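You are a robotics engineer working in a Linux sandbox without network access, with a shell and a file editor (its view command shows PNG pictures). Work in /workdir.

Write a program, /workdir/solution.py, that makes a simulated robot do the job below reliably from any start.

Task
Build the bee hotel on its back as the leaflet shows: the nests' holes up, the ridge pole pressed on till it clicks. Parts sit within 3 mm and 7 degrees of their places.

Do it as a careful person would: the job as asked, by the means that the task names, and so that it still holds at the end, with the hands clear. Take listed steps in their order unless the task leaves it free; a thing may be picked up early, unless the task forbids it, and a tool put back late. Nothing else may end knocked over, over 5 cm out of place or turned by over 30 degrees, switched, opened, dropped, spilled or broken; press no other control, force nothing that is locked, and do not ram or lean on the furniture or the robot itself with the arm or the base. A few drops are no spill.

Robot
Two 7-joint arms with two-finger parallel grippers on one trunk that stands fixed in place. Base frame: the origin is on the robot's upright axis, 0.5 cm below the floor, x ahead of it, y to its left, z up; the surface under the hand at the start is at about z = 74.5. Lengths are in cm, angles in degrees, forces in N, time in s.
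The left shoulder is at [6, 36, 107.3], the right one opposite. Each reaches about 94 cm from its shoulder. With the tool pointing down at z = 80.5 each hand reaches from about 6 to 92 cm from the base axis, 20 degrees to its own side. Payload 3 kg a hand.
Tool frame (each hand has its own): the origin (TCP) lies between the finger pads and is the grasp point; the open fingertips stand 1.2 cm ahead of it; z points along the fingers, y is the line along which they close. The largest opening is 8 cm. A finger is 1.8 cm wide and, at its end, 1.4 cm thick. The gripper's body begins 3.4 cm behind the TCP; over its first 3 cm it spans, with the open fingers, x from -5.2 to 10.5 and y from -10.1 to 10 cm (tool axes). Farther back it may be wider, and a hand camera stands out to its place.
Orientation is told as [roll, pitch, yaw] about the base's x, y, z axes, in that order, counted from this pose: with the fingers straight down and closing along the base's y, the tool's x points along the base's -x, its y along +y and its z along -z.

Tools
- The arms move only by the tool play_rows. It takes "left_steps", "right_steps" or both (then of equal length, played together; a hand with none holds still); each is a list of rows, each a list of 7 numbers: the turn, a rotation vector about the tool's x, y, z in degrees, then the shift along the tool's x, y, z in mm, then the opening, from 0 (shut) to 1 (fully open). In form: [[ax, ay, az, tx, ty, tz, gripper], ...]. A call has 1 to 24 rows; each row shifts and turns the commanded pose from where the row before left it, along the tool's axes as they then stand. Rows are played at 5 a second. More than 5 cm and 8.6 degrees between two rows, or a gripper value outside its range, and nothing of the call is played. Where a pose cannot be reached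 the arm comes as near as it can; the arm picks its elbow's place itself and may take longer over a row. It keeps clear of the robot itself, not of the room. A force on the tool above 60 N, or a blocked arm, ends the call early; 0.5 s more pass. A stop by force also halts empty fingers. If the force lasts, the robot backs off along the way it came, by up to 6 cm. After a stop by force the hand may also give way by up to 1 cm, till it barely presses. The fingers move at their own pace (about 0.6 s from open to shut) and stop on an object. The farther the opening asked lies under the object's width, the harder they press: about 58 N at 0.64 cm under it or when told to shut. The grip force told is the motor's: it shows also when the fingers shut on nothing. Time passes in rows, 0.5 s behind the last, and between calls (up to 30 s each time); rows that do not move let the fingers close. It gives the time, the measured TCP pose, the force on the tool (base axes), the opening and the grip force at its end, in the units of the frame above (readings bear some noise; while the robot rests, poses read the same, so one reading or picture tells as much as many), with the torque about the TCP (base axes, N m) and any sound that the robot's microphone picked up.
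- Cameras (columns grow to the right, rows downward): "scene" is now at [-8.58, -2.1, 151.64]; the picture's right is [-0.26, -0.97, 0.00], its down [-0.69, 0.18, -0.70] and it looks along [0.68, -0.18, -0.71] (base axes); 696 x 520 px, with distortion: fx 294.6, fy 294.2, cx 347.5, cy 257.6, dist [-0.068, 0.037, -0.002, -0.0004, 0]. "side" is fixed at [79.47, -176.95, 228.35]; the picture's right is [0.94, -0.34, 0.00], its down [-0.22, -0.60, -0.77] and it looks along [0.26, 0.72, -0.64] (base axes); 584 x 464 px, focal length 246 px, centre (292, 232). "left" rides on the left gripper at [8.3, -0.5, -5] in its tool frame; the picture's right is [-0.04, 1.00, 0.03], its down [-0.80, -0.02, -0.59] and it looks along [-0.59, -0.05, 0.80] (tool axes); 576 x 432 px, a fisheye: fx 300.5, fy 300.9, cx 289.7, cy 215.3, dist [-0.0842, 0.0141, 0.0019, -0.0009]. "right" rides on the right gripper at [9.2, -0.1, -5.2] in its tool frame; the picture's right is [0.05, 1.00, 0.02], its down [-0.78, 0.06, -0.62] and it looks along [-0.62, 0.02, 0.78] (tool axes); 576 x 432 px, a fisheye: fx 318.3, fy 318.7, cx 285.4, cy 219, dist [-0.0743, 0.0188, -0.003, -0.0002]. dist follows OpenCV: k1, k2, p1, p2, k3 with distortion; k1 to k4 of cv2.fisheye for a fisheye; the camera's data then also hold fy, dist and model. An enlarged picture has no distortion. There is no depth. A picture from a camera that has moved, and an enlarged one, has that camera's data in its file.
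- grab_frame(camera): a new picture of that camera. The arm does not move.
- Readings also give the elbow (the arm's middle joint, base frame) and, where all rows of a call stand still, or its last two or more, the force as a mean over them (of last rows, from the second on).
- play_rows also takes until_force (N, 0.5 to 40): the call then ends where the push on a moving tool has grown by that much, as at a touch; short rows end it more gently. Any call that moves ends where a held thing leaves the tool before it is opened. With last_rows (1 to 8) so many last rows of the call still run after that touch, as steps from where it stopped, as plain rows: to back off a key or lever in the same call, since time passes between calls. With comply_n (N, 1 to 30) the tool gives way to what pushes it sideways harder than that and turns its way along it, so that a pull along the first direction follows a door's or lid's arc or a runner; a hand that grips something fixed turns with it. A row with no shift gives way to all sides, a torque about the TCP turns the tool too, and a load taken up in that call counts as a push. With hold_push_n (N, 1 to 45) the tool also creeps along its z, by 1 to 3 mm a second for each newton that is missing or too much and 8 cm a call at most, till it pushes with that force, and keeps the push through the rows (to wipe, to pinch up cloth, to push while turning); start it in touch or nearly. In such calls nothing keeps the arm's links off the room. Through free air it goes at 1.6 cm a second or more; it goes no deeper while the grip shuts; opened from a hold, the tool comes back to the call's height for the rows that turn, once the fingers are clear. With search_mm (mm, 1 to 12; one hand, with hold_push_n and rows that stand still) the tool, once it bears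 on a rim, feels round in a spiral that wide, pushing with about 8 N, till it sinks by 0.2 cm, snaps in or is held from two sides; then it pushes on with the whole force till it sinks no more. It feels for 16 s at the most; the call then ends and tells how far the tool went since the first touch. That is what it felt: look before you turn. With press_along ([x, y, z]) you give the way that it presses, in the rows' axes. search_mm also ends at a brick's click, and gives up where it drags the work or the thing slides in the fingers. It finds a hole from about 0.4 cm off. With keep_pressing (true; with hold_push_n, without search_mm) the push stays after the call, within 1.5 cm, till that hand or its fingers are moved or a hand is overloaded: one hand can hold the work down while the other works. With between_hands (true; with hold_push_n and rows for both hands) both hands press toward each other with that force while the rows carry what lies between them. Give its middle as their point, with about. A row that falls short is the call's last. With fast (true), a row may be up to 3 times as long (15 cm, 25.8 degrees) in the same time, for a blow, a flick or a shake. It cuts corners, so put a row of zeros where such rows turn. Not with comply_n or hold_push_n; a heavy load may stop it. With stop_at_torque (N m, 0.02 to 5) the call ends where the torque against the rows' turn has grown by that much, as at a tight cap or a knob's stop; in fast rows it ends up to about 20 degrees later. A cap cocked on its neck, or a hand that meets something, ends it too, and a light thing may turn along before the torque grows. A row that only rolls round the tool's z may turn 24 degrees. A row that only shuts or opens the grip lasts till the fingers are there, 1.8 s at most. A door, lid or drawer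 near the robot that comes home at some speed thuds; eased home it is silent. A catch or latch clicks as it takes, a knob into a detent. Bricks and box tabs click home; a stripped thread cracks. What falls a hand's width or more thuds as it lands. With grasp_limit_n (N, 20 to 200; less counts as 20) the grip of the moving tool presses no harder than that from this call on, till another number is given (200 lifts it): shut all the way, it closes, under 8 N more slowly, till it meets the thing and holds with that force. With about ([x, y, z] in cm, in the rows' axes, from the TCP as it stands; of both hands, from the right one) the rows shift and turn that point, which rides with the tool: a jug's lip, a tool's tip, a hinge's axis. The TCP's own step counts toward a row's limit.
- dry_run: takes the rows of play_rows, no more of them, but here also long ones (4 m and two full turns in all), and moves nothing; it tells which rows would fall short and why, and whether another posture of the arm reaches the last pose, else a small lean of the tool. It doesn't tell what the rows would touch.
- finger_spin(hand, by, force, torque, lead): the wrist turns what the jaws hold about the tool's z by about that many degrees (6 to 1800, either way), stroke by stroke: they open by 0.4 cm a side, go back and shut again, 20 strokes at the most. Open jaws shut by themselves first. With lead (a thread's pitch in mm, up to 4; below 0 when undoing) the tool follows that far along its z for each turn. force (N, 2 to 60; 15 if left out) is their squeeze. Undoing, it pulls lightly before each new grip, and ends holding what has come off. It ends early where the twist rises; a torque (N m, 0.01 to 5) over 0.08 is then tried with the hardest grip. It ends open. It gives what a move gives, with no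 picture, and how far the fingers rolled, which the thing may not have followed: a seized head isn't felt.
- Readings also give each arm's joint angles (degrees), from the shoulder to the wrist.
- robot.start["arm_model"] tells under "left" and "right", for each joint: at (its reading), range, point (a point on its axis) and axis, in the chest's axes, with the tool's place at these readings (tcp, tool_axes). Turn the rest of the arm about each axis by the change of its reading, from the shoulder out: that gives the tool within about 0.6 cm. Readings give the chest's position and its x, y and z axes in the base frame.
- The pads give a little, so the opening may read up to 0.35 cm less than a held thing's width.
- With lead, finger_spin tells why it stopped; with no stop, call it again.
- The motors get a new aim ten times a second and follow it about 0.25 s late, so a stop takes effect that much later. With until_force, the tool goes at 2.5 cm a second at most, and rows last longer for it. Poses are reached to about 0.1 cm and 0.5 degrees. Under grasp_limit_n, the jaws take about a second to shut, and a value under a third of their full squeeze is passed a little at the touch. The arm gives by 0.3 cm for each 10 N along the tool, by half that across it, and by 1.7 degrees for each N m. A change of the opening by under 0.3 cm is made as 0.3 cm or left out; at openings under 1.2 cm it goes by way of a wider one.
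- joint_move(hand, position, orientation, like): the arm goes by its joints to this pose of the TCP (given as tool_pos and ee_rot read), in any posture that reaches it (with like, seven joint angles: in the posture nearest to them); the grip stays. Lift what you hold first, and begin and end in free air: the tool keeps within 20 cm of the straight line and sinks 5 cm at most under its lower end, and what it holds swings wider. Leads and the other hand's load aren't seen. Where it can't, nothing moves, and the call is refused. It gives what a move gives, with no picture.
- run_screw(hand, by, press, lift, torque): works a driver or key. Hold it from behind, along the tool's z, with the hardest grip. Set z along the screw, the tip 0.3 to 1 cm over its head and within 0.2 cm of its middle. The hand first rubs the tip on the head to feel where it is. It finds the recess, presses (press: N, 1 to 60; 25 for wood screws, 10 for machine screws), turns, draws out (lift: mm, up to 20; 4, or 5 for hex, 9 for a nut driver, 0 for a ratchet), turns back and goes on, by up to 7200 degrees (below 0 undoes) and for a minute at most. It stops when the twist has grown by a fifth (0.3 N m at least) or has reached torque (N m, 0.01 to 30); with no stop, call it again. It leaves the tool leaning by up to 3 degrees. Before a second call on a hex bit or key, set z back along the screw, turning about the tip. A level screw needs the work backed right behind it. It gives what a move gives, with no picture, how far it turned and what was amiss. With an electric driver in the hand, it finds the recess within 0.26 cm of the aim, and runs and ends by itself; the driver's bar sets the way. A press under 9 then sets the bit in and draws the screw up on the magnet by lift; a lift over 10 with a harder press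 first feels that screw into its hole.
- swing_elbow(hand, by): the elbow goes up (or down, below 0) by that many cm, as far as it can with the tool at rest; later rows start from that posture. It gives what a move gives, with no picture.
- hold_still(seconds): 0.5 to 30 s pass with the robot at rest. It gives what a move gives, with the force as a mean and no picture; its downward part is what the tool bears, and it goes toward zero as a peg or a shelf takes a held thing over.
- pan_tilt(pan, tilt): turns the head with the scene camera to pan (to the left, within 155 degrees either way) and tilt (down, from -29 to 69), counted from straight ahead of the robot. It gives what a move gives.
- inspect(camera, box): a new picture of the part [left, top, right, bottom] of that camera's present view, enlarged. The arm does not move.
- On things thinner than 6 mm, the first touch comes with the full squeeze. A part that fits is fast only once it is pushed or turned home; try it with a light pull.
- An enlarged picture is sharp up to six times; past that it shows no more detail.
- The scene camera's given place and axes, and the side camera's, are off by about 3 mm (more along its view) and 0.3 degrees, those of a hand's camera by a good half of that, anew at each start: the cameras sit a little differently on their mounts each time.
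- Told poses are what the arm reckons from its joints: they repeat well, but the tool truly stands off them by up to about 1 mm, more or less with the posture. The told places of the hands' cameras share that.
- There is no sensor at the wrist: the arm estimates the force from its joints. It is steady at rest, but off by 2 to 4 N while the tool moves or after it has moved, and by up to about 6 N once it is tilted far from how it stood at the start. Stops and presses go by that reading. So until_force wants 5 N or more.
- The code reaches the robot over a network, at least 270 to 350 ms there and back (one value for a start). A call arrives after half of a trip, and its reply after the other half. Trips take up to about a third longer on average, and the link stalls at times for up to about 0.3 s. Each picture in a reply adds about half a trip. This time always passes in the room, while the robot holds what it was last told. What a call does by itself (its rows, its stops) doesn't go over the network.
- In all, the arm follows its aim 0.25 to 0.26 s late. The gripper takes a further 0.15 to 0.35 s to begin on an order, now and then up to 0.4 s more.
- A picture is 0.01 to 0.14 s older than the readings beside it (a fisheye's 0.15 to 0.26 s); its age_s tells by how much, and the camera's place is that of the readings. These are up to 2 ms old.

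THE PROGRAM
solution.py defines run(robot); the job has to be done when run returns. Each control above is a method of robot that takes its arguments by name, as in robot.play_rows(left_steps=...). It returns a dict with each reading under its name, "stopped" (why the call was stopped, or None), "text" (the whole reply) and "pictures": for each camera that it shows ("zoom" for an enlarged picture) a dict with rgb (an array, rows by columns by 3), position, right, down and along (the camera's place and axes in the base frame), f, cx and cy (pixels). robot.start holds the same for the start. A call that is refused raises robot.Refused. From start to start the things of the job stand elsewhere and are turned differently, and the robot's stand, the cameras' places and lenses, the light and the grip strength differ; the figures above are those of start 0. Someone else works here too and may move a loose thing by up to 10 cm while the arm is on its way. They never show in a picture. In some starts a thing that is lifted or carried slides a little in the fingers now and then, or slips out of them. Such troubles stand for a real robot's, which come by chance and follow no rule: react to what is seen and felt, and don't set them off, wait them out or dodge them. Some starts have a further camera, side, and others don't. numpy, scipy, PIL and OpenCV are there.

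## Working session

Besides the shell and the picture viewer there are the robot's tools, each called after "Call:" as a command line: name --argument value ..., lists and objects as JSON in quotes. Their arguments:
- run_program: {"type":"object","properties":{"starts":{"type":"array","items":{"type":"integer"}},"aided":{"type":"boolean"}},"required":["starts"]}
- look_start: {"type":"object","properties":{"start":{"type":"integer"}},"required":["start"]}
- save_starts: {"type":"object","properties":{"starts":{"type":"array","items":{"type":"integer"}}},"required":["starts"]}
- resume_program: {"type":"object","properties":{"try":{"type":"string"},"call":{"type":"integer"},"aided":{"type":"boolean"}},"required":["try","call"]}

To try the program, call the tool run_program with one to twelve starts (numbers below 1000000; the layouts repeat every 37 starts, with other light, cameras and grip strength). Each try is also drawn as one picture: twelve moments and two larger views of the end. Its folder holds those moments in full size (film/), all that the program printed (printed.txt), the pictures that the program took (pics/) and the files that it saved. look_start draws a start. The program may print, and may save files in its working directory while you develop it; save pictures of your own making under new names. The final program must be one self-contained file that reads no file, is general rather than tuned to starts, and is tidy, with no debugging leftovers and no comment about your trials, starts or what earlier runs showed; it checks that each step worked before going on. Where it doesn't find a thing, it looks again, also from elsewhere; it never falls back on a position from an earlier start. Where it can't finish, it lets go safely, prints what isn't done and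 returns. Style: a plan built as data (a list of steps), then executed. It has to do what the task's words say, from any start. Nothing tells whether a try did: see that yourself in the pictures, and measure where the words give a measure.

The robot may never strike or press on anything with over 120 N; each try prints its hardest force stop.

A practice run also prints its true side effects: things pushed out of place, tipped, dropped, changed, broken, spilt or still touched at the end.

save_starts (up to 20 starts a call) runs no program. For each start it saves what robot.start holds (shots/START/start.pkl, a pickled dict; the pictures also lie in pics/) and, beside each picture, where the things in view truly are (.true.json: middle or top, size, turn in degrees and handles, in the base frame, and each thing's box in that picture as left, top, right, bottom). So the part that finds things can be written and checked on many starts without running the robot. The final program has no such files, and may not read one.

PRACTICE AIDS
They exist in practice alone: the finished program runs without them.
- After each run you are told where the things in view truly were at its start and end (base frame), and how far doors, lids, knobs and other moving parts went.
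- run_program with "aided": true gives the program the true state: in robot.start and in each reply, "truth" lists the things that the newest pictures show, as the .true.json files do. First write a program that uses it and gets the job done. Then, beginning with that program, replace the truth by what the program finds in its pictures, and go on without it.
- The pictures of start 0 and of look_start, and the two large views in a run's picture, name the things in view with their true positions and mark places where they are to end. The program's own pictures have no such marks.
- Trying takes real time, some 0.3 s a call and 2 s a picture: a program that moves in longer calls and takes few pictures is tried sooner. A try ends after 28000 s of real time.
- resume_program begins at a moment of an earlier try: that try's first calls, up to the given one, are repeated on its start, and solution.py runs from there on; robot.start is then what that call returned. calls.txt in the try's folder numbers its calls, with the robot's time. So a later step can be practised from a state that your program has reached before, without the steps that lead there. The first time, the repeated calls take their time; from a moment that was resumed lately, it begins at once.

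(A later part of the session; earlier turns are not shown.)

```bash
cd /workdir && cat src/h_scout.py src/i_builder.py
```

```text
# ---------------------------------------------------------------------------- looking about

SURVEY_HEIGHT = 117.0
SURVEY_SPOTS = ((49, 58), (68, 48), (49, 35), (68, 16), (49, 12))
# The looks at the shell that tell how a camera sits: distance, yaw off the arm's line, slant.
GAUGING_LOOKS = ((34, 0, 30), (18, 0, 48), (20, 0, 4), (19, 45, 46), (20, 90, 24), (19, -45, 46),
                 (20, -100, 36), (19, -180, 24), (30, -180, 4))
# How far a pose is likely to be off, how far it may be, and the match that ends the search at once.
Plays = namedtuple("Plays", "narrow wide enough")
ON_TABLE = Plays((0.25, 0.25, 0.15, 0.1, 0.1, 3.0), (0.6, 0.6, 0.2, 0.1, 0.1, 12.0), 0.72)
OFF_TABLE = Plays(LOOSELY, (0.4, 0.4, 0.4, 3.0, 3.0, 10.0), 0.72)
IN_FINGERS = Plays((0.12, 0.04, 0.08, 0.3, 0.5, 1.0), (0.5, 0.12, 0.5, 0.7, 5.0, 3.0), 0.92)
TURNED = Plays(LOOSELY, (0.8, 0.8, 0.5, 5.0, 5.0, 20.0), 0.8)
IN_SEAT = Plays((0.08, 0.08, 0.06, 0.3, 0.3, 1.5), (0.2, 0.2, 1.2, 2.0, 2.0, 10.0), 0.7)
SHELL_PLAYS = Plays((0.15, 0.15, 0.15, 0.03, 0.03, 0.6), (0.8, 0.8, 0.2, 0.03, 0.03, 4.0), 0.62)
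SCATTER = np.random.default_rng(1).permuted(np.linspace([-1.25] * 6, 1.25, 16), axis=0)
HOLE_SHADE = 0.6    # a hole is less like the face round it than this


class Scout:
    """Moves the arms about and keeps the bench up to date."""

    def __init__(self, robot):
        self.arms = [Arm(robot, side) for side in ("left", "right")]
        self.bench = Bench()
        self.witness = None    # the arm that stands by to watch the other one
        self.wary = False      # whether the step in hand has had a hitch

    def go(self, arm, goal):
        """A hand that lies level, or is to, tips over at a place where its wrist has room."""
        self.witness = None if arm is self.witness else self.witness
        tipping = points_down(arm.tool) != points_down(goal)
        roomy = tool_pose((MIDDLE[0], 28 * arm.sign, self.bench.table + MEETING_HEIGHT + 3), -90 * arm.sign)
        for stop in [roomy] * bool(tipping) + [goal]:
            arm.move(*route(self.bench, arm, stop), stride=3.0 if arm.load else 4.5)

    def park(self, arm):
        """Takes an arm out of the other's way, and unwinds it; a load stays over the table."""
        height = self.bench.table + (18 if arm.load and not arm.wound_up() else 39)
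        home = tool_pose((34, 58 * arm.sign, height))
        if arm.load:
            spots = grid(WORK_AREA, 2.0, [height])
            home = tool_pose(min(spots[self.bench.inset(spots[:, :2]) > 2], key=lambda spot: gap(pose(spot), home)))
        try:
            if gap(arm.tool, home) > 3:
                self.go(arm, home)
        except Setback as trouble:
            if isinstance(trouble, Lost) or arm.tool[2, 3] < self.bench.table + 16:
                raise
        if arm.wound_up(60 if arm.load else 15) or gap(arm.tool, home) > 3:
            arm.unwind(raised_to(home, self.bench.table + 39))

    def travel(self, arm, goal, meeting=None):
        if not self.witness or self.witness is arm or gap(arm.tool, goal) > 4 or angle_between(arm.tool, goal) > 15:
            for other in self.arms:
                if other not in (arm, meeting) or other.wound_up() and not other.load:
                    self.park(other)
        self.go(arm, goal)

    def look_from(self, arm, tool, points=None):
        arm.asked = arm.asked if arm.load else FULL_OPENING
        self.travel(arm, tool)
        return arm.look(points)

    def can_look_from(self, arm, tool):
        return (arm.reaches(tool, FULL_STRETCH - 1) and tool[2, 3] > self.bench.table + 12
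                and min(clearance(arm, tool, FULL_OPENING, self.bench.cloud())) > 1.9)

    def overview(self, shift=(0, 0)):
        """Enlarged pictures of the whole table; the leaflet is looked for on the way."""
        views, wide = [], []
        for arm, (x, y) in itertools.product([arm for arm in self.arms if not arm.load], np.add(SURVEY_SPOTS, shift)):
            stretch = [(x + ahead, y * arm.sign, USUAL_TABLE + 4) for ahead in (-11, 48)]
            views.append(self.look_from(arm, tool_pose((x, y * arm.sign, SURVEY_HEIGHT)), stretch))
            if not self.bench.leaflet and x < 60 and y < 45:
                wide.append(arm.look())
        if wide:
            self.bench.find_leaflet(wide)
        return views

    def gauge(self, arm):
        """Measures the shell's size and place, and how the arm's camera sits, from several sides."""
        bench, shell, views = self.bench, self.bench.shell, []
        for distance, yaw, slant in GAUGING_LOOKS:
            point = shell.place((0, 2, RIM))
            tool = arm.aimed_at(point, distance, heading(arm.outward(point)) + yaw * arm.sign, slant)
            if self.can_look_from(arm, tool):
                views.append(self.look_from(arm, tool, shell.skin if distance > 25 else None))
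        if len(views) < 2:
            return
        trial, doubt = shell.copy(shell.at), 0.15 if any(other.gauged for other in self.arms) else 1.0
        for some in (views[:1], views[:2], views):
            fit(trial, some, bench.things(but=shell), (0.4, 0.4, 0.5 * doubt, 0.03, 0.03, 1.0),
                scale_play=0.015 * doubt, lens=len(some) > 1, searches=2)
        if np.mean([belief(match(trial, view, bench.things(but=shell))) for view in views]) < SURE:
            arm.lens_fix = np.eye(4)
            raise Lost("the shell is not where it was seen")
        for thing in [shell, *bench.parts]:
            thing.scale = trial.scale
        bench.shift_shell(trial.at)
        bench.table, arm.gauged = trial.at[2, 3], len(views) > 4

    def survey(self):
        """Finds the shell and the loose parts, from other places too if one is missing."""
        bench, seen = self.bench, False
        for shift in ((0, 0), (7, -7), (-6, 8)):
            views = self.overview(shift)
            seen |= bench.find_shell(views)
            if seen:
                if not any(arm.gauged for arm in self.arms):
                    self.gauge(min(self.arms, key=lambda arm: np.linalg.norm(arm.shoulder - bench.shell.middle)))
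                for part in list(bench.parts):
                    if part.seat is None and not self.holder(part) and bench.is_gone(part, views):
                        bench.forget(part)
                bench.find_parts(views)
                for kind in bench.missing() if any(shift) else ():
                    bench.find_stray(kind, views)
                if not bench.missing():
                    return
        if not seen:
            raise Lost("the shell is nowhere to be seen")

    def holder(self, part):
        return next((arm for arm in self.arms if arm.load is part), None)

    def plays(self, thing):
        level = thing.at @ inverse(scaled(thing.rest.pose, thing.scale))
        return ON_TABLE if level[2, 2] > 0.999 and level[2, 3] < self.bench.table + 0.4 else OFF_TABLE

    def screens(self, thing):
        """What may hide a thing from a camera."""
        return self.bench.things(but=thing) + [Hand(arm.tool, arm.opening) for arm in self.arms if arm.load]

    def refit(self, thing, views, plays, frame=None):
        """A thing's pose as some pictures show it: within the narrow play, unless the wide one fits clearly better."""
        others, frame = self.screens(thing), pose(thing.middle) if frame is None else frame
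        guesses = [(np.zeros(6), [plays.narrow]), (np.zeros(6), [plays.wide, np.multiply(plays.wide, 0.3)]),
                   *((dice * plays.wide, [np.multiply(plays.wide, 0.5), np.multiply(plays.wide, 0.3)]) for dice in SCATTER)]
        best = (0.0, None)
        for count, (step, stages) in enumerate(guesses):
            trial = thing.copy(nudge(step, frame) @ thing.at)
            for play in stages:
                fit(trial, views, others, play, frame, searches=3 - len(stages))
            found = Match(*np.mean([match(trial, view, others) for view in views], axis=0))
            if found.edges > best[0] + 0.05 and belief(found) > SURE:
                best = found.edges, trial.at
            if best[0] > max(0.55, plays.enough - 0.05 * count):
                break
        if best[1] is None:
            raise Lost(f"the {thing.kind} is not where it should be", thing)
        return best[1]

    def call_witness(self, holder, part):
        """Brings the other hand to where it sees a part from the side, as the holder's camera cannot."""
        arm = next(arm for arm in self.arms if arm is not holder)
        limb = cKDTree(np.vstack([apply(holder.tool, hand_points(0.0)), along(holder.wrist(holder.tool), holder.read("elbow"), 3)]))
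        screens, options = [Hand(holder.tool, holder.opening), *self.bench.things(but=part)], []
        for distance, yaw, slant in itertools.product((38, 46), range(20, 161, 10), (52, 64)):
            tool = arm.aimed_at(part.middle - 4 * Z, distance, -yaw * arm.sign, slant)
            if ((tool[1, 3] - part.middle[1]) * arm.sign > 8 and self.can_look_from(arm, tool)
                    and limb.query(apply(tool, hand_points(FULL_OPENING)))[0].min() > 10):
                view = arm.sight.moved_to(tool)
                worth = view.sees(part.skin[::5], screens).mean() * abs(unit(view.eye - part.middle) @ holder.tool[:3, 1])
                options.append((worth - abs(arm.roll(tool)) / 600 - distance / 200, tool))
        for _, tool in sorted(options, key=lambda option: -option[0])[:12:2]:
            with contextlib.suppress(Setback):
                if not arm.load and arm.can_go(tool):
                    self.go(arm, tool)
                    self.witness = arm
                    return
        self.park(arm)

    def check_shell(self, view):
        """Sees where the shell is now, if enough of it shows."""
        bench, shell = self.bench, self.bench.shell
        bench.shift_shell(flat_pose(*shell.at[:3, 3], heading(shell.at[:3, 0])))
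        hotel = bench.hotel()
        if len(view.edges(hotel, bench.things(but=hotel)).points) > 110:
            hotel.at = shifted(hotel.at, Z * (bench.table - hotel.at[2, 3]))
            bench.shift_shell(self.refit(hotel, [view], SHELL_PLAYS))

    def views_at_shell(self, arm, part):
        """Pictures of a part in or over the shell, which is checked in the first and lines up the witness's."""
        views = [arm.look()]
        self.check_shell(views[0])
        if (part.kind in RACKED or self.wary) and not self.witness:
            self.call_witness(arm, part)
        if self.witness:
            hotel = self.bench.hotel()
            view = self.witness.look(np.vstack([part.skin, hotel.skin]))
            with contextlib.suppress(Lost):
                views.append(view.moved_to(hotel.at @ inverse(self.refit(hotel, [view], SHELL_PLAYS)) @ view.tool))
        return views

    def find_way_up(self, part):
        """Looks at the ends of a part, and turns its model so that the holes are where they show."""
        shape, shades = part.shape, {}
        for aside, flip, arm in itertools.product((0, 20, -20, 40, -40, 55, -55), (0, 180), self.arms):
            mouths = part.flipped(flip).place(shape.mouths)
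            tool = arm.aimed_at(mouths.mean(axis=0), 24, heading(part.middle - mouths.mean(axis=0)) + aside, 46)
            if (flip not in shades and self.can_look_from(arm, tool)
                    and arm.sight.moved_to(tool).sees(mouths, self.bench.things()).all()):
                view = self.look_from(arm, tool, part.skin)
                part.at = self.refit(part, [view], self.plays(part))
                shades[flip] = min((hole_shade(part.copy(part.flipped(flip).at @ turn(Z * twist)), view), twist)
                                   for twist in shape.twists)
                if shades[flip][0] < HOLE_SHADE / 2:
                    break
        flip = min((0, 180), key=lambda flip: shades.get(flip, (HOLE_SHADE, 0)))
        part.at, part.known_way_up = part.flipped(flip).at @ turn(Z * shades.get(flip, (0, 0))[1]), bool(shades)


# ---------------------------------------------------------------------------- building

ATTEMPTS = 8
SQUEEZE = 0.6         # the jaws press with full force when asked to shut by this much more
SIDE_GIVE = 0.02      # how far the hand has to yield for each newton that pushes it sideways
CLICK_TRAVEL = 0.9    # the last stretch of the pole's way, which takes a firm push
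# The part that was put in last, and the tool pose from which it is checked.
Placed = namedtuple("Placed", "step part arm tool")


class Builder(Scout):
    """Carries out the plan."""

    placed = None

    def reach_for(self, thing, grip, opening):
        """Looks at a thing from close above, and lowers the fingers to their place; gives the picture."""
        arm = grip.arm

        def above(by):
            return shifted(thing.at @ inverse(grip.hold), Z * by)

        arm.asked = min(FULL_OPENING, opening)
        self.travel(arm, above(5), meeting=self.holder(thing))
        view = arm.look()
        thing.at = self.refit(thing, [view], self.plays(thing))
        if arm.can_go(above(0)) and arm.feel(above(3.5), above(0)):
            arm.settle(above(0), within=0.12)
        if gap(arm.tool, above(0)) > 0.4:
            raise Setback(f"the fingers did not get down beside the {thing.kind}")
        return view

    def shove(self, part, hop):
        arm, way = hop.grip.arm, hop.goal[:3, 3] - part.at[:3, 3]
        self.reach_for(part, hop.grip, 0.0)
        arm.feel(shifted(arm.tool, way + 1.5 * unit(way)), force=12)
        part.at = hop.goal
        arm.rise(6)

    def grasp(self, thing, grip):
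        arm, width = grip.arm, grip.clamp.width * thing.scale
        view = self.reach_for(thing, grip, width + grip.clamp.slack)
        twists = [turn(Z * twist) for twist in (thing.shape.twists if thing.stands else [0])]
        twist = max(twists, key=lambda twist: match(thing.copy(thing.at @ twist), view, self.screens(thing)).edges)
        arm.open_to(0)
        if abs(arm.opening + 0.1 - width) > 0.2 + (0.55 if grip.clamp.cost >= ROUGH else 0.08) * width:
            arm.open_to(max(width, arm.opening) + PICK_GAP)
            raise Lost(f"the fingers missed the {thing.kind}", thing)
        arm.asked = max(0.0, arm.opening - SQUEEZE)
        hold = grip.hold @ inverse(thing.at) @ swung(thing, grip) @ twist
        clamp = Clamp(grip.clamp.tips, grip.clamp.yaw, (arm.opening + 0.1) / thing.scale, grip.clamp.cost)
        arm.load, arm.grip = thing, Grip(0.0, arm, hold, clamp)

    def pick(self, part, grip):
        arm, giver = grip.arm, self.holder(part)
        self.grasp(part, grip)
        part.rack = None
        if giver:
            self.let_go(giver, PICK_GAP)
            giver.move(giver.tool @ pose(-Z * 14), stride=2.0)
        else:
            arm.rise(2.5)
        if grip.clamp.cost >= ROUGH:
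            part.at = self.refit(part, [arm.look()], TURNED, pose(arm.tool[:3, 3]))
            arm.grip = arm.grip._replace(hold=inverse(arm.tool) @ part.at)

    def let_go(self, arm, clear_by):
        arm.load = None
        arm.open_to(arm.opening + 0.1 + clear_by)

    def sits_as_known(self, arm, views):
        """Sees how the load sits in the fingers; if it has slid far, its way has to be planned anew."""
        part, before = arm.load, arm.grip.hold
        part.at = self.refit(part, views, IN_FINGERS, arm.tool)
        arm.grip = arm.grip._replace(hold=inverse(arm.tool) @ part.at)
        slid = gap(inverse(before), inverse(arm.grip.hold)) > 0.45 or angle_between(before, arm.grip.hold) > 4
        self.wary |= slid
        return not slid

    def carry(self, arm, goal):
        for _ in range(2):
            self.travel(arm, goal @ inverse(arm.grip.hold))
            if self.sits_as_known(arm, [arm.look()]):
                break

    def set_down(self, arm, goal):
        self.carry(arm, shifted(goal, Z * 2))
        arm.settle(shifted(goal @ inverse(arm.grip.hold), Z * 1.5), within=0.15)
        arm.feel(shifted(goal @ inverse(arm.grip.hold), -Z * (3.0 if self.wary else 0.15)), force=6, stride=0.2)
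        self.let_go(arm, PICK_GAP)
        arm.rise(4)

    def insert(self, arm, step, hop):
        """Lines the part up over its seat, feels it in and lets it go."""
        bench, part, arm.heard_click = self.bench, arm.load, False

        def over_seat(height, aside=0.0):
            return bench.in_shell(shifted(hop.goal, Z * (height - FLOOR) + aside * step.seat[:3, 1]))

        def tool_at(*place):
            return over_seat(*place) @ inverse(arm.grip.hold)

        def left_to(height):
            return part.at[2, 3] - over_seat(height)[2, 3]

        top = FLOOR + ROOF[2] + 1.0
        self.travel(arm, tool_at(top, 4 * bool(step.aside and arm.reaches(tool_at(top, 5)))))
        if not self.sits_as_known(arm, self.views_at_shell(arm, part)):
            return
        way = [tool_at(height, step.aside) for height in (top - 0.3, step.entry + 0.5)]
        if not arm.can_go(tool_at(FLOOR + hop.short)) or not arm.feel(*way):
            raise Setback(f"the {part.kind} did not get down to its seat")
        if not self.sits_as_known(arm, self.views_at_shell(arm, part)):
            return
        arm.settle(tool_at(step.entry + 0.35))
        if not arm.feel(shifted(arm.tool, -Z * left_to(step.entry - 0.7)), force=6, stride=0.15):
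            arm.push_down(9, search_mm=3)
            if left_to(step.entry - 0.5) > 0 or angle_between(part.at, over_seat(FLOOR)) > 2.5:
                raise Setback(f"the {part.kind} did not find its way in")
        end = FLOOR + max(hop.short, CLICK_TRAVEL * step.clicks)
        for force, within in ((12, 0.05), (25, 0.4)):
            if left_to(end) > within:
                arm.feel(shifted(arm.tool, -Z * (left_to(end) + 0.15 * (end == FLOOR))), force=force, stride=0.3)
        if left_to(end) > 1.0:
            raise Setback(f"the {part.kind} stuck on its way down")
        self.let_go(arm, SNUG_GAP if step.snug else RELEASE_GAP)
        part.seat, part.at = hop.goal, over_seat(FLOOR)
        self.placed = Placed(step, part, arm, shifted(arm.tool, Z * 5))
        arm.rise(5)

    def press(self, arm, part, clicks):
        """Presses a part home with the shut fingers; tells how far it is felt to stand proud."""
        top = part.place((*part.shape.corners[:, :2].mean(axis=0), part.shape.size[2]))
        tools = [turn(-less * lean_of(arm.tool)) @ arm.tool for less in (0, 0.4, 0.7, 1)]
        tools = [shifted(tool, top - apply(tool, (np.clip(-6 * tool[2, 0], -0.9, 0.9), 0, FINGERTIP))) for tool in tools]
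        planner = Planner(self.bench, self.arms, part)
        home = [tool for tool in tools if tool is tools[0] or planner.strain(arm, tool, 0.0) < 2.5][-1]
        arm.asked = 0.0
        arm.move(shifted(home, Z * 3.3), stride=0.5)
        arm.settle(shifted(home, Z * 3.0))
        arm.feel(shifted(home, -Z * 0.7), stride=0.25)
        idle = arm.read("force")
        for force in (20, 35, 45, 45, 45):
            if clicks and not arm.heard_click or force < 40 and arm.tool[2, 3] > home[2, 3] + 0.1:
                arm.push_down(force, aside=SIDE_GIVE * (arm.read("force") - idle) * (1, 1, 0))
        proud = arm.tool[2, 3] - home[2, 3]
        arm.rise(3.5)
        return proud

    def height_over_seat(self, arm, part):
        """How far a part is seen to stand proud of its seat; NaN if it is not seen there."""
        views = self.views_at_shell(arm, part)
        try:
            seen = self.refit(part, views, IN_SEAT, part.at)
        except Lost:
            return np.nan
        return (apply(seen, part.shape.corners) - apply(part.at, part.shape.corners))[:, 2].max()

    def make_fast(self, step, part, arm, tool):
        """Checks that a part is home, by sight and, unless it clearly is, by pressing on it."""
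        if gap(arm.tool, tool) > 1:
            self.travel(arm, tool)
        if step.clicks or not self.height_over_seat(arm, part) < 0.18:
            felt, seen = self.press(arm, part, step.clicks), self.height_over_seat(arm, part)
            if felt < -0.45 and np.isnan(seen):
                part.seat = self.placed = None
                raise Lost(f"the {part.kind} is not in its seat", part)
            if np.fmin(felt, seen) > 0.25 or step.clicks and not arm.heard_click and np.fmax(felt, seen) > 0.1:
                raise Setback(f"the {part.kind} does not go home")

    def next_move(self, step):
        """The part to carry next for a step, and its hop."""
        for arm in self.arms:
            if arm.load:
                planner = Planner(self.bench, self.arms, arm.load)
                hop = (arm.load.kind == step.kind and planner.next_hop(step, arm.grip)) or planner.aside(arm.grip)
                if not hop:
                    raise Setback(f"there is no free place for the {arm.load.kind}")
                return arm.load, hop
        for part in self.bench.loose(step.kind):
            if not part.known_way_up:
                self.find_way_up(part)
        part, hop = next_move(self.bench, self.arms, step)
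        if not hop:
            raise Lost(f"no {step.kind} is to be had")
        return part, hop

    def build(self, step):
        """One step of the plan, from wherever its part is now."""
        for _ in range(14):
            if self.placed and self.placed.step is step:
                return self.make_fast(*self.placed)
            part, hop = self.next_move(step)
            arm = hop.grip.arm
            if hop.to == "shove":
                self.shove(part, hop)
            elif not arm.load:
                self.pick(part, hop.grip)
                if part.kind != step.kind:
                    self.set_down(arm, hop.goal)
            elif hop.to == "table":
                self.set_down(arm, hop.goal)
            elif hop.to == "hand":
                self.carry(arm, hop.goal)
                self.pick(part, hop.next)
            else:
                self.insert(arm, step, hop)
        raise Setback(f"the {step.kind} got no nearer to its seat")

    def put_aside(self, part, keep_free=np.zeros((0, 3))):
        """Stands a part on a free spot, from the hand or from where it is."""
        for _ in range(2):
            arm = self.holder(part)
            hop = Planner(self.bench, self.arms, part, keep_free).aside(arm and arm.grip)
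            if not hop:
                raise Setback(f"there is no free place for the {part.kind}")
            if arm:
                return self.set_down(arm, hop.goal)
            self.pick(part, hop.grip)

    def free_hands(self):
        for arm in self.arms:
            if arm.load:
                self.put_aside(arm.load)

    def give_up(self, arm):
        """Lowers whatever the hand holds till it rests, over a free spot if there is one, and lets it go."""
        for x, y in Planner(self.bench, self.arms, arm.load).free_spots(count=100):
            tool = tool_pose((x, y, self.bench.table + 12), heading(arm.outward((x, y, 0))))
            if arm.reaches(shifted(tool, -Z * 10)):
                self.travel(arm, tool)
                break
        arm.feel(shifted(arm.tool, Z * (self.bench.table + 1.5 - arm.tool[2, 3])), force=6)
        self.let_go(arm, 2 * PICK_GAP)
        arm.rise(8)

    def place_shell(self, steps):
        """Slides the shell to where these steps are in reach, if they are not."""
        bench = self.bench
        self.free_hands()
        drag = plan_drag(bench, self.arms, steps)
        if drag:
            arm = drag.grip.arm
            for part in drag.in_the_way:
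                self.put_aside(part, drag.swept)
            self.grasp(bench.shell, drag.grip)
            arrived = arm.feel(*(at @ inverse(drag.grip.hold) for at in drag.way), force=25, stride=1.0)
            self.let_go(arm, PICK_GAP)
            arm.rise(8)
            self.check_shell(arm.look())
            if not arrived:
                raise Lost("the shell met something on its way")

    def recover(self, trouble):
        """Takes the working hand clear after a setback, and looks round afresh if something is lost."""
        bench, thing = self.bench, trouble.thing
        for arm in self.arms:
            arm.play([])
            if not thing:
                arm.mishaps.append(arm.tool)
            if arm.tool[2, 3] < bench.table + 16:
                arm.rise(min(7, bench.table + 17 - arm.tool[2, 3]))
            if arm.wound_up():
                self.park(arm)
            if thing and thing is arm.load:
                self.give_up(arm)
        if thing in bench.parts and thing.seat is None:
            bench.forget(thing)
        if isinstance(trouble, Lost):
            self.survey()

    def insist(self, action, *arguments):
        """Does something, and again after a setback; after every third one, a load is put down for a fresh grip."""
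        trouble = None
        for attempt in range(ATTEMPTS):
            self.wary = bool(trouble) and not isinstance(trouble, Lost)
            try:
                if trouble:
                    self.recover(trouble)
                if attempt % 3 == 0:
                    self.free_hands()
                return action(*arguments)
            except Setback as setback:
                trouble = setback
        raise trouble

    def prepare(self):
        self.insist(self.survey)
        self.insist(self.place_shell, PLAN)
        for arm in self.arms:
            if not arm.gauged:
                self.insist(self.gauge, arm)

    def stand_clear(self):
        for action, arm in itertools.product((self.give_up, self.park), self.arms):
            try:
                if arm.load or action == self.park:
                    action(arm)
            except (Setback, arm.robot.Refused) as trouble:
                print(f"The hands may not be clear: {trouble}.")


def run(robot):
    builder, left = Builder(robot), list(PLAN)
    try:
        builder.prepare()
        while left:
            builder.insist(builder.build, left[0])
            left.pop(0)
        print("The bee hotel is built.")
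    except (Setback, robot.Refused) as trouble:
        print(f"Stopped, as {trouble}. Not built in: {', '.join(step.kind for step in left)}.")
    builder.stand_clear()
```

```bash
cd /workdir && cat src/d_arm.py src/f_routes.py
```

```text
# ---------------------------------------------------------------------------- the arms

POINTING_DOWN = np.diag([-1.0, 1.0, -1.0, 1.0])
FINGERTIP = 1.2
FULL_OPENING = 8.0
FLANGE, WRIST_OFFSET, WRIST_RADIUS = 20.7, 8.8, 6.5
FULL_STRETCH, EASY_STRETCH, LEAST_STRETCH = 71.6, 68.5, 27.0
ROLL_RANGE = 150
ELBOW_UP = [-38, -37, 0, 144, 0, 72, -38]    # joint angles with plenty of room on all sides


class Setback(Exception):
    """Something did not go as planned, and may go better from a fresh look."""

    def __init__(self, words, thing=None):
        super().__init__(words)
        self.thing = thing


class Lost(Setback):
    """A thing is not where it was last known to be."""


@functools.lru_cache(maxsize=64)
def hand_boxes(opening):
    """The fingers, the hand's body and the wrist as (low corner, high corner) in the tool frame."""
    half = opening / 2
    finger = [((-0.9, half, -0.55), (0.9, half + 1.4, FINGERTIP)),
              ((-1.0, half + 0.3, -1.3), (1.0, half + 1.95, -0.55)),
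              ((-1.1, half + 0.8, -3.4), (1.1, half + 2.65, -1.3))]
    other = [((low[0], -high[1], low[2]), (high[0], -low[1], high[2])) for low, high in finger]
    body = [((-2.3, -10.2, -10.5), (2.3, 10.2, -3.4)), ((-5.3, -2.0, -7.5), (-2.3, 2.0, -3.6)),
            ((2.3, -2.6, -10.0), (11.2, 2.6, -3.0)), ((-5.5, -5.5, -26.0), (5.5, 5.5, -10.0))]
    return np.array(finger + other + body)


class Hand:
    """The hand as something that hides things from a camera."""

    def __init__(self, tool, opening):
        self.tool, self.opening = tool, opening

    def hides(self, eye, points):
        eye = apply(inverse(self.tool), eye)
        rays = apply(inverse(self.tool), points) - eye
        sides = np.vstack([np.eye(3), -np.eye(3)])
        return np.any([pierced(np.c_[sides, np.r_[-high, low] - np.tile((0.05, 0.02, 0), 2)], eye, rays)
                       for low, high in hand_boxes(self.opening)[:7]], axis=0)


def lean_of(tool):
    """The rotation vector that tips a tool from straight down to where it points."""
    return unit(np.cross(-Z, tool[:3, 2])) * np.degrees(np.arccos(np.clip(-tool[2, 2], -1, 1)))


def points_down(tool):
    return tool[2, 2] < -0.55


def tool_pose(position, yaw=0.0, lean=(0, 0, 0)):
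    return pose(position) @ turn(lean) @ turn(Z * yaw) @ POINTING_DOWN


class Arm:
    def __init__(self, robot, side):
        self.robot, self.side, self.sign = robot, side, 1 if side == "left" else -1
        self.reply = robot.start
        self.shoulder = np.add(robot.start["chest position"], (6, 36 * self.sign, 0))
        self.asked = FULL_OPENING
        self.lens_fix = np.eye(4)
        self.load, self.grip = None, None    # the thing held, and how
        self.gauged, self.heard_click = False, False
        self.mishaps = []                    # poses that did not work out
        self.sight = self.look()

    def read(self, name):
        return np.array(self.reply[f"{self.side}_{name}"], float)

    @property
    def opening(self):
        return float(self.read("opening"))

    @property
    def tool(self):
        axes = Rotation.from_euler("xyz", self.read("ee_rot"), degrees=True).as_matrix()
        return pose(self.read("tool_pos"), axes) @ POINTING_DOWN

    def wound_up(self, by=60):
        """Whether the elbow has wandered so far round that the joints may run out of room."""
        angles = self.read("joint angles")
        return max(abs(angles[0]) - 40, abs(angles[2])) > by

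    def outward(self, point):
        return unit((point - self.shoulder) * (1, 1, 0))

    def wrist(self, tool):
        way, out = tool[:3, 2], self.outward(tool[:3, 3])
        return tool[:3, 3] - FLANGE * way - WRIST_OFFSET * unit(out - out @ way * way)

    def stretch(self, tool):
        return np.linalg.norm(self.wrist(tool) - self.shoulder)

    def roll(self, tool):
        """The hand's turn about its own axis, from the middle of its range."""
        yaw = heading(-(turn(-lean_of(tool)) @ tool)[:3, 0])
        return wrap(yaw - heading(self.outward(tool[:3, 3])) + 45 * self.sign)

    def reaches(self, tool, stretch=FULL_STRETCH):
        return LEAST_STRETCH < self.stretch(tool) < stretch and abs(self.roll(tool)) < ROLL_RANGE

    def bad_luck(self, tool):
        return sum(3.0 for other in self.mishaps if gap(tool, other) < 10 and angle_between(tool, other) < 10)

    def between(self, start, end, stride=4.0, swing=7.5):
        """Poses that lead from one pose to another, the way round that the wrist can turn."""
        first, last = (np.r_[tool[:3, 3], self.roll(tool) + heading(self.outward(tool[:3, 3])) - 45 * self.sign,
                             lean_of(tool)] for tool in (start, end))
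        change = last - first
        count = int(max(np.linalg.norm(change[:3]) / stride, (abs(change[3]) + np.linalg.norm(change[4:])) / swing)) + 1
        return [tool_pose(v[:3], v[3], v[4:]) for v in np.linspace(first, last, count + 1)[1:]]

    def rows(self, waypoints, **pace):
        poses = [self.tool]
        for waypoint in waypoints:
            poses += self.between(poses[-1], waypoint, **pace)
        return [[*turn_between(a, b).tolist(), *(10 * (inverse(a) @ b)[:3, 3]).tolist(), self.asked / FULL_OPENING]
                for a, b in zip(poses, poses[1:])]

    def play(self, rows, **options):
        """Plays the rows and lets the arm come to rest; tells whether all of them ran."""
        rows = rows + [[0.0] * 6 + [self.asked / FULL_OPENING]] * 2
        for first in range(0, len(rows), 24):
            self.reply = self.robot.play_rows(**{f"{self.side}_steps": rows[first:first + 24]}, **options)
            self.heard_click |= any(sound in str(self.reply.get("heard")) for sound in ("click", "snap"))
            if self.load:
                self.follow_load()
            if self.reply["stopped"]:
                return False
        return True

    def follow_load(self):
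        load = self.load
        load.at = self.tool @ self.grip.hold
        if "left the tool" in str(self.reply["stopped"]) or self.opening < 0.3 * self.grip.clamp.width:
            self.load = None
            raise Lost(f"the {load.kind} slipped out of the fingers", load)

    def move(self, *waypoints, stride=4.0):
        """Moves through free air."""
        for way in (waypoints, waypoints[-1:]):
            if not self.play(self.rows(way, stride=stride)):
                raise Setback(f"the {self.side} arm was stopped: {self.reply['stopped']}")
            if gap(self.tool, way[-1]) < 0.6 and angle_between(self.tool, way[-1]) < 3:
                return
            if gap(self.tool, way[-1]) > 5:
                break
        raise Setback(f"the {self.side} arm fell short")

    def unwind(self, goal):
        """Goes by the joints to a pose that points down, with the elbow up."""
        with contextlib.suppress(self.robot.Refused):
            self.robot.joint_move(hand=self.side, position=goal[:3, 3].tolist(),
                                  orientation=[0, 0, float(heading(-goal[:3, 0]))], like=ELBOW_UP)
        self.play([])
        if gap(self.tool, goal) > 4:
            raise Setback(f"the {self.side} arm did not get out of the way")

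    def settle(self, goal, within=0.07):
        """Moves a short way, and makes up for the play in the joints."""
        for _ in range(3):
            if gap(self.tool, goal) > within or angle_between(self.tool, goal) > 6 * within:
                self.move(goal, stride=1.0)

    def feel(self, *waypoints, force=8.0, stride=0.5):
        """Moves till the tool meets something; tells whether it got there untouched."""
        return self.play(self.rows(waypoints, stride=stride), until_force=force)

    def rise(self, by):
        self.move(shifted(self.tool, Z * by), stride=1.0)

    def push_down(self, force, aside=(0, 0, 0), **options):
        row = [0.0] * 3 + (2.0 * np.dot(aside, self.tool[:3, :3])).tolist() + [self.asked / FULL_OPENING]
        self.play([row] * 5, hold_push_n=force, press_along=(-self.tool[2, :3]).tolist(), **options)

    def can_go(self, *waypoints):
        """Whether the robot itself finds these poses within reach."""
        rows = self.rows(waypoints, stride=25, swing=45)
        return len(rows) > 24 or "fall short" not in self.robot.dry_run(**{f"{self.side}_steps": rows})["text"]

    def open_to(self, opening):
        self.asked = float(np.clip(opening, 0, FULL_OPENING))
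        self.play([])

    def look(self, points=None):
        """A picture from where the hand is: the whole view, or an enlargement round these points."""
        if points is None:
            picture = self.robot.grab_frame(camera=self.side)["pictures"][self.side]
        else:
            pixels = self.sight.moved_to(self.tool).project(points)
            size = np.array(self.sight.image.shape[1::-1])
            half = np.clip(np.ptp(pixels, axis=0).max() / 2 + 8, 50, 180)
            middle = np.clip((pixels.min(axis=0) + pixels.max(axis=0)) / 2, half, size - 1 - half)
            window = np.r_[middle - half, middle + half].round().astype(int).tolist()
            picture = self.robot.inspect(camera=self.side, box=window)["pictures"]["zoom"]
        return View(picture, self, self.tool, self.opening)

    def aimed_at(self, point, distance, yaw, slant):
        """The tool pose from which the point shows clear of the fingers, seen so far off the vertical."""
        tool = tool_pose(point, yaw, (24 - slant) * turn(Z * yaw)[:3, 1])
        return tool @ pose(-self.sight.mount[:3, 3] - distance * turn(Y * -24)[:3, 2])


# ---------------------------------------------------------------------------- routes


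def hand_points(opening, spacing=3.0):
    return np.vstack([box(*(np.linspace(a, b, int((b - a) / spacing) + 2) for a, b in zip(low, high)))
                      for low, high in hand_boxes(opening)])


BODY_CORNERS = np.vstack([box(*corners.T) for corners in hand_boxes(0)[6:]])


def raised_to(tool, level):
    return shifted(tool, Z * max(0.0, level - tool[2, 3]))


def route(bench, arm, goal):
    """Waypoints that take the hand and its load to a pose, as low as things allow and round the leaflet."""
    corner, cloud = np.array([0, -130]), bench.cloud(but=arm.load)
    movable = [part for part in bench.parts if part.seat is None and part is not arm.load and not part.rack]
    relief = np.full((160, 260), bench.table + max((part.rest.height for part in movable), default=0))

    def cells(points):
        return tuple(np.clip(np.rint(points[:, :2] - corner), 0, np.subtract(relief.shape, 1)).astype(int).T)

    np.maximum.at(relief, cells(cloud), cloud[:, 2])
    relief = ndimage.maximum_filter(relief, 3) + 1.3
    points = hand_points(max(arm.asked, arm.opening))
    if arm.load:
        points = np.vstack([points, apply(inverse(arm.tool), arm.load.skin)])
    start, best = arm.tool, (np.inf, None)
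    for bend in (0, 10, 20, 30):
        straight = arm.between(start, goal, stride=2)
        halfway = straight[len(straight) // 2]
        ends = [start, *[shifted(halfway, -bend * arm.outward(halfway[:3, 3]))] * bool(bend), goal]
        way = [tool for a, b in zip(ends, ends[1:]) for tool in arm.between(a, b, stride=1.5)]
        level = -np.inf
        for tool in way:
            placed = np.vstack([apply(tool, points), arm.wrist(tool) + box(*[(-4, -1.5, 1.5, 4)] * 2, [-WRIST_RADIUS])])
            level = max(level, tool[2, 3] + np.max(relief[cells(placed)] - placed[:, 2]))
        cost = level + 0.15 * bend + 100 * any(arm.stretch(raised_to(tool, level)) > FULL_STRETCH + 0.3 for tool in way)
        best = min(best, (cost, [raised_to(tool, level) for tool in ends] + [goal]), key=lambda entry: entry[0])
        if level < bench.table + 20 and cost < level + 50:
            break
    return best[1]


def box_gap(points, boxes, enough):
    """How far these boxes stay from the points, up to a gap that is enough."""
    low, high = boxes.transpose(1, 0, 2)
    for k in (2, 0, 1):
        points = points[(points[:, k] > low[:, k].min() - enough) & (points[:, k] < high[:, k].max() + enough)]
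    beyond = np.maximum(np.maximum(low[..., None] - points.T, points.T - high[..., None]), 0)
    return np.sqrt(np.einsum("ijk,ijk->ik", beyond, beyond).min(initial=enough ** 2))


def clearance(arm, tool, opening, cloud):
    """How far the fingers on their way down, and how far the rest of the hand, stay from these points."""
    cloud = cloud[cloud[:, 2] > min(tool[2, 3] - 4, apply(tool, BODY_CORNERS)[:, 2].min() - 1.5)]
    passed = cloud[(cloud[:, 2] > tool[2, 3]) & (np.abs(cloud[:, :2] - tool[:2, 3]).max(axis=1) < 7)]
    points, boxes = apply(inverse(tool), np.vstack([cloud, *(passed - Z * by for by in (1.5, 3, 4.5))])), hand_boxes(opening)
    offsets = cloud - arm.wrist(tool)
    wrist = np.sqrt(np.einsum("ij,ij->i", offsets, offsets).min(initial=1e4)) - WRIST_RADIUS
    return box_gap(points, boxes[:6], 2.0), min(box_gap(points, boxes[6:], 2.0), wrist)
```

```bash
cd /workdir && cat src/e_bench.py; cat dev/hooks.py
```

```text
# ---------------------------------------------------------------------------- what is on the table

KIT = {"drilled log": 4, "cane bundle": 4, "nest block": 1, "gable block": 1, "roof board": 2,
       "green divider": 2, "white divider": 2, "ridge pole": 1}
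RACKED = ("white divider", "green divider", "roof board")
NESTS = ("drilled log", "cane bundle", "nest block")
USUAL_TABLE = 74.3
WORK_AREA = np.array([(32.0, -84.0), (102.0, 76.0)])


def grid(area, spacing, heights):
    return box(*(np.arange(low, high, spacing) for low, high in area.T), heights)


def area_seen(view, height):
    points = grid(WORK_AREA, 2.0, [height])
    points = points[view.frames(view.project(points)) & (unit(view.eye - points)[:, 2] > 0.5), :2]
    return np.array([points.min(axis=0) - 3, points.max(axis=0) + 3]) if len(points) else WORK_AREA / 9


def belief(found):
    """How well a picture bears a thing out; SURE and more means that it is there."""
    return found.edges * min(1.0, 0.3 + found.colour)


SURE = 0.42


class Bench:
    """What is known of the table and the things on it."""

    def __init__(self):
        self.shapes = make_shapes()
        self.cheeks = {kind: make_cheeks(self.shapes[kind].size) for kind in RACKED}
        self.table, self.shell, self.leaflet = USUAL_TABLE, None, None
        self.parts, self.racks = [], []
        self.let_downs = []                   # places where a part seemed to be, and was not
        self.footprints = np.zeros((0, 2))    # points that are known to be on the table

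    def imagined(self):
        """A copy on which things can be moved in thought."""
        other = copy.copy(self)
        other.shell, other.parts = copy.copy(self.shell), [copy.copy(part) for part in self.parts]
        for part in other.parts:
            part.known_way_up = True
        return other

    def without(self, parts):
        other = copy.copy(self)
        other.parts = [part for part in self.parts if part not in parts]
        return other

    def things(self, but=None):
        things = [thing for thing in [self.shell, self.leaflet, *self.parts, *self.racks] if thing and thing is not but]
        if but and but.kind == "hotel":
            return [thing for thing in things if thing.seat is None and thing is not self.shell]
        return things

    def hotel(self):
        """The shell with what is built in, as one thing; the nests and the roof sit too loosely to go by."""
        shape = self.shell.shape
        for part in self.parts:
            if part.seat is not None:
                shape = shape.joined(part.shape, part.seat, drawn=part.kind not in (*NESTS, "roof board"))
        return Thing("hotel", shape, self.shell.at, self.shell.scale)

    def loose(self, kind):
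        """The parts of a kind that are not built in yet: first those that stand, and those near the shell."""
        parts = [part for part in self.parts if part.kind == kind and part.seat is None]
        return sorted(parts, key=lambda part: (not part.stands, gap(part.at, self.shell.at)))

    def missing(self):
        counts = {kind: count - sum(part.kind == kind for part in self.parts) for kind, count in KIT.items()}
        return {kind: count for kind, count in counts.items() if count}

    def in_shell(self, seat):
        return self.shell.at @ scaled(seat, self.shell.scale)

    def shift_shell(self, at):
        self.shell.at = at
        for part in self.parts:
            if part.seat is not None:
                part.at = self.in_shell(part.seat)

    def add(self, part):
        self.parts.append(part)
        self.racks += [part.rack] if part.rack else []
        self.footprints = np.vstack([self.footprints, part.place(part.shape.corners)[:, :2]])

    def forget(self, part):
        self.parts.remove(part)
        self.let_downs.append(part.middle)
        self.racks = [rack for rack in self.racks if rack is not part.rack]

    def inset(self, points):
        """How far the points lie inside what is known to be table."""
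        sides = ConvexHull(self.footprints).equations
        return -(points @ sides[:, :2].T + sides[:, 2]).max(axis=-1)

    def find_leaflet(self, views):
        """Finds the leaflet as the face that is paler all round than what lies just beyond its border."""
        depth, width, height = LEAFLET
        rim = border(rectangle(5, 5))[::4]
        inner, outer = ((rim[:, 0] + way * 0.4 * rim[:, 1] + (5, 0)) / 10 @ [(depth, 0, height), (0, width, 0)] for way in (1, -1))
        places, yaws = grid(np.array([(60, -60), (112, 50)]), 2.0, [self.table]), np.arange(-45, 46, 5)
        scores = np.zeros((len(yaws), len(places)))
        for view in views:
            pale = np.log(cv2.GaussianBlur(view.image.min(axis=2), (0, 0), 1.5) + 15)
            for row, yaw in enumerate(yaws):
                near, far = (view.project(places[:, None] + apply(turn(Z * yaw), points)) for points in (inner, outer))
                scores[row] += np.mean(np.clip(sample(pale, near) - sample(pale, far), -0.3, 0.7) * view.frames(far), axis=1)
        row, column = np.unravel_index(scores.argmax(), scores.shape)
        if scores.max() > 0.1 * len(views):
            self.leaflet = Thing("leaflet", self.shapes["leaflet"], flat_pose(*places[column], yaws[row]), 1.0)
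            fit(self.leaflet, views, play=(0.8, 0.8, 0.5, 0.1, 1.0, 2.0), scale_play=0.02)

    def find_shell(self, views):
        """Finds the shell by its square rim, turned as the pictures agree, or as little as may be once it is known."""
        shape, known, rated = self.shapes["shell"], self.shell, []
        scales = (known.scale,) if known else (0.88, 0.92, 0.96, 1.0, 1.04, 1.08)
        spots = [(*found, view) for view in views
                 for found in spot(shape, shape.upright, view, self.table, scales, area_seen(view, self.table + RIM), 2)]
        for (_, at, scale, view), quarter in itertools.product(sorted(spots, key=lambda found: -found[0])[:5], range(4)):
            shell = Thing("shell", shape, at @ turn(Z * 90 * quarter), scale)
            if not known or angle_between(known.at, shell.at) < 50:
                built = [part.copy(shell.at @ scaled(part.seat, scale)) for part in self.parts if part.seat is not None]
                fit(shell, [view], built, scale_play=0.0 if known else 0.02)
                found = match(shell, view, built)
                if view.frames(view.project(shell.skin)).mean() > 0.85 and belief(found) > SURE:
                    rated.append((belief(found) * (1 if built else found.share), shell))

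        def backing(entry):
            own, shell = entry
            alike = [score for score, other in rated if gap(other.at, shell.at) < 2 and angle_between(other.at, shell.at) < 10]
            return (sum(alike) + SURE) / (len(alike) + 1), own

        if rated:
            _, shell = max(rated, key=backing)
            self.shell = known or shell
            self.shift_shell(shell.at)
            self.footprints = np.vstack([self.footprints, shell.place(shape.corners)[:, :2]])
        return bool(rated)

    def beliefs(self, part, views):
        """How well each of the pictures that should show a part bears it out."""
        others = [*self.things(but=part), *filter(None, [part.rack])]
        for view in views:
            if view.frames(view.project(part.middle)) and match(part, view, others).share > 0.4:
                trial = part.copy(part.at)
                fit(trial, [view], others, STANDING if part.kind not in RACKED else LOOSELY)
                yield belief(match(trial, view, others))

    def is_gone(self, part, views):
        return max(self.beliefs(part, views), default=1) < SURE

    def sightings(self, kind, view, usual):
        """What may be parts of this kind in a picture, resting as they usually do or else otherwise."""
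        shape, scale = self.shapes[kind], self.shell.scale
        rests = [(shape.upright, RACK_FLOOR * scale)] * (kind in RACKED) + [(rest, 0) for rest in shape.rests[:2]]
        rests = rests[::-1] if kind == "ridge pole" else rests
        for rest, raised in rests[:1] if usual else rests[1:]:
            area, count = area_seen(view, self.table + rest.height), 12 if shape.colour == "white" else KIT[kind] + 3
            for score, at, _ in spot(shape, rest, view, self.table + raised, (scale,), area, count):
                part = Thing(kind, shape, at, scale)
                if not self.taken(part):
                    part.rack = Thing("rack", self.cheeks[kind], at, scale) if raised else None
                    others = [*self.things(), *filter(None, [part.rack])]
                    fit(part, [view], others)
                    found = match(part, view, others)
                    if found.share > 0.4 and belief(found) > SURE:
                        yield score * belief(found), part, view

    def taken(self, part):
        """Whether the room that a part would take up is that of something known."""
        core = part.middle + 0.7 * (part.skin[::7] - part.middle)
        return any(np.mean(thing.depth(core) < (-0.1 if thing.kind == "rack" else 0.15)) > 0.05 for thing in self.things())

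    def find_parts(self, views):
        """Adds those of the missing parts that the pictures agree on; a plain shape takes more evidence."""
        for usual, kind in itertools.product((True, False), KIT):
            sightings = [found for view in views if kind in self.missing() for found in self.sightings(kind, view, usual)]
            rated = []
            for score, part, view in sorted(sightings, key=lambda found: -found[0]):
                if all(np.linalg.norm(other.middle - part.middle) > 1.2 for _, other in rated):
                    beliefs = list(self.beliefs(part, [other for other in views if other is not view]))
                    doubt = sum(np.linalg.norm(place - part.middle) < 3 for place in self.let_downs)
                    rated.append((score + (sum(beliefs) + 0.4) / (len(beliefs) + 1) - 0.15 * doubt, part))
            for evidence, part in sorted(rated, key=lambda found: -found[0]):
                enough = 0.65 if kind in NESTS and part.stands else 0.95
                if kind in self.missing() and evidence > enough and not self.taken(part):
                    self.add(part)

    def find_stray(self, kind, views):
        """Looks for a part that has come to rest anyhow where its colour shows from all sides, first near where one was lost."""
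        shape, scale = self.shapes[kind], self.shell.scale
        stains = {view: view.stains(shape.colour, self.things()) for view in views}
        points = np.stack(np.meshgrid(*(np.arange(*span, 0.8) for span in [*WORK_AREA.T, (self.table, self.table + 9)])), axis=-1)
        framed = np.array([view.frames(view.project(points)) for view in views])
        votes = np.sum(framed * [sample(image, view.project(points)) for view, image in stains.items()], axis=0)
        patches, count = ndimage.label(votes > 0.45 * (framed.sum(axis=0) + 2))
        seeds = [points[patches == label].mean(axis=0) for label in range(1, count + 1) if np.sum(patches == label) > 15]
        for seed in sorted(seeds, key=lambda seed: np.linalg.norm(seed - [self.shell.middle, *self.let_downs][-1]))[:6]:
            near = {view: image for view, image in stains.items() if view.frames(view.project(seed))}
            if len(near) > 1:
                part = Thing(kind, shape, tumble(shape, scale, seed, near), scale)
                fit(part, list(near), self.things(), ANYHOW, searches=2)
                if np.mean([0.2, *self.beliefs(part, views)]) > SURE + 0.1 and not self.taken(part):
                    part.known_way_up = False
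                    self.add(part)
                    break

    def cloud(self, but=None):
        """Points on top of everything that stands on the table."""
        points = np.vstack([np.zeros((0, 3)), *(thing.skin for thing in self.things(but))])
        points = points[np.argsort(-points[:, 2])]
        return points[np.unique(np.rint(points[:, :2] / 0.15) @ (1, 1e4), return_index=True)[1]]



# ---- dev hooks
import pickle as _pk, time as _time, os as _os
np.set_printoptions(precision=2, suppress=True, linewidth=170)
_LOG = open('log.txt', 'w'); _N = [0]; _T0 = _time.time(); _LAST = {'t': 0}
def log(*a): print('[%4.0f|%4.0f]' % (_time.time() - _T0, _LAST['t']), *a, file=_LOG, flush=True)
def desc(T): return '(%.2f %.2f %.2f|yaw %.1f tilt %.1f)' % (*T[:3, 3], heading(T[:3, 0]), np.degrees(np.arccos(np.clip(T[2, 2], -1, 1))))
_look = Arm.look
_STATE = [lambda: None]; _BENCH=[]
def _dlook(self, points=None, tag=None):
    v = _look(self, points); v.number = _N[0]; _N[0] += 1
    p = dict(v.picture); p['rgb'] = cv2.imencode('.png', np.asarray(p['rgb']))[1]
    _pk.dump(dict(picture=p, side=self.side, tool=v.tool, opening=v.opening, lens_fix=self.lens_fix, tag=tag, state=_STATE[0](), joints=self.read('joint angles')), open('v%03d.pkl' % v.number, 'wb'))
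    return v
Arm.look = _dlook
def _state(B):
    f=lambda t: t and (t.kind,t.at,t.scale,t.shape.size[0],t.seat,B.racks.index(t.rack) if t.rack in B.racks else None)
    return dict(table=B.table,shell=f(B.shell),leaflet=f(B.leaflet),parts=[f(t) for t in B.parts],racks=[f(t) for t in B.racks],footprints=B.footprints)
_binit = Bench.__init__
def _dbinit(self):
    _binit(self); _BENCH[:]=[self]; _STATE[0]=lambda: _state(self)
Bench.__init__ = _dbinit
_play = Arm.play
def _dplay(self, rows, **o):
    ok=_play(self, rows, **o); r=self.reply; _LAST['t']=r['t']
    extra={k:v for k,v in r.items() if not k.startswith(('left_','right_','chest','head')) and 'joints allow' not in k and k not in ('t','text','pictures','stopped')}
    if o or not ok or extra or not rows: log('    play',self.side[0],len(rows),{k:v for k,v in o.items() if k!='press_along'} or '',desc(self.tool@POINTING_DOWN),'F',self.read('force'),'open',self.read('opening'),(r['stopped'] or '').split(': ',1)[-1].split(';')[0].replace('the force on the tool changed by as much as was asked','TOUCH'),{k:v for k,v in extra.items() if 'stopped' not in k} or '')
    return ok
Arm.play=_dplay

if 'Builder' in globals():
    def _wrap(cls,name,before=None,after=None):
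        f=getattr(cls,name)
        def g(self,*a,**k):
            if before: before(self,*a,**k)
            try: r=f(self,*a,**k)
            except Setback as e:
                if not hasattr(e,'told'): e.told=1; log('!!',name,'v%d'%(_N[0]-1),type(e).__name__,e)
                raise
            if after: after(self,r,*a,**k)
            return r
        setattr(cls,name,g)
    def _rel(a,b): return '%s %s'%((inverse(a)@b)[:3,3],turn_between(a,b).round(1))
    def _refit(self,r,thing,views,plays,frame=None):
        o=self.bench.things(but=thing)+[Hand(a.tool,a.opening) for a in self.arms if a.load]; f=pose(thing.middle) if frame is None else frame
        log('  refit',thing.kind,'v%d'%views[0].number,_rel(f,r@inverse(thing.at)@f),*[('%s %d'%(np.array(match(thing.copy(r),v,o)),len(v.edges(thing.copy(r),o).points))) for v in views])
    _wrap(Scout,'call_witness',after=lambda s,r,h,p: log('  witness',s.witness and (desc(s.witness.tool@POINTING_DOWN),s.witness.read('joint angles'))))
    _wrap(Arm,'unwind',before=lambda s,g: log('  unwind',s.side,s.read('joint angles')),after=lambda s,r,g: log('   ->',s.read('joint angles')))
    _wrap(Scout,'refit',after=_refit)
    _wrap(Scout,'gauge',after=lambda s,r,arm: log('gauge',arm.side,desc(s.bench.shell.at),round(s.bench.shell.scale,4),_rel(np.eye(4),arm.lens_fix)))
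    def _surveyed(s,r):
        log('survey done; missing',s.bench.missing())
        if not _os.path.exists('bench.pkl'): _pk.dump((_state(s.bench),{a.side:a.lens_fix for a in s.arms}),open('bench.pkl','wb'))
    _wrap(Scout,'survey',after=_surveyed)
    _wrap(Builder,'build',before=lambda s,step: log('STEP',[k for k,p in enumerate(PLAN) if p is step],step.kind))
    _wrap(Planner,'next_hop',after=lambda s,h,step,held=None: s.bench is _BENCH[0] and log('  hop',s.part.middle,h and (h.to,h.grip.arm.side,'cost %.1f short %.2f'%(h.cost,h.short),'pitch %.0f'%np.degrees(np.arcsin(np.clip((s.part.at@inverse(h.grip.hold))[2,0],-1,1))),desc(h.goal))))
    _wrap(Arm,'settle',after=lambda s,r,goal,**k: log('    settled',_rel(goal,s.tool)))
    _wrap(Builder,'let_go',before=lambda s,arm,c: log('  let go at',desc(inverse(s.bench.shell.at)@arm.load.at),'F',arm.read('force')))
    _wrap(Builder,'recover',before=lambda s,t: log('!!! RECOVER',type(t).__name__,t))
    _wrap(Builder,'height_over_seat',after=lambda s,r,arm,part: log('  proud %.2f'%r))
    _wrap(Builder,'press',after=lambda s,r,*a: log('  felt %.2f'%r))
    _wrap(Builder,'put_aside',before=lambda s,part,*a: log('  aside',part.kind,part.middle))
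    _wrap(Builder,'give_up',before=lambda s,a: log('  give up'))
    _wrap(Scout,'find_way_up',after=lambda s,r,pole: log('  bore',pole.known_way_up,desc(pole.at)))
    _pd=plan_drag
    def plan_drag(b,a,s):
        d=_pd(b,a,s); log('drag',d and (desc(b.shell.at),desc(d.way[-1]),d.grip.arm.side,[p.kind for p in d.in_the_way])); return d
    _run=run
    def run(robot):
        try: _run(robot); log('END')
        except Exception:
            import traceback; log('CRASH',traceback.format_exc()); print('CRASH')
```

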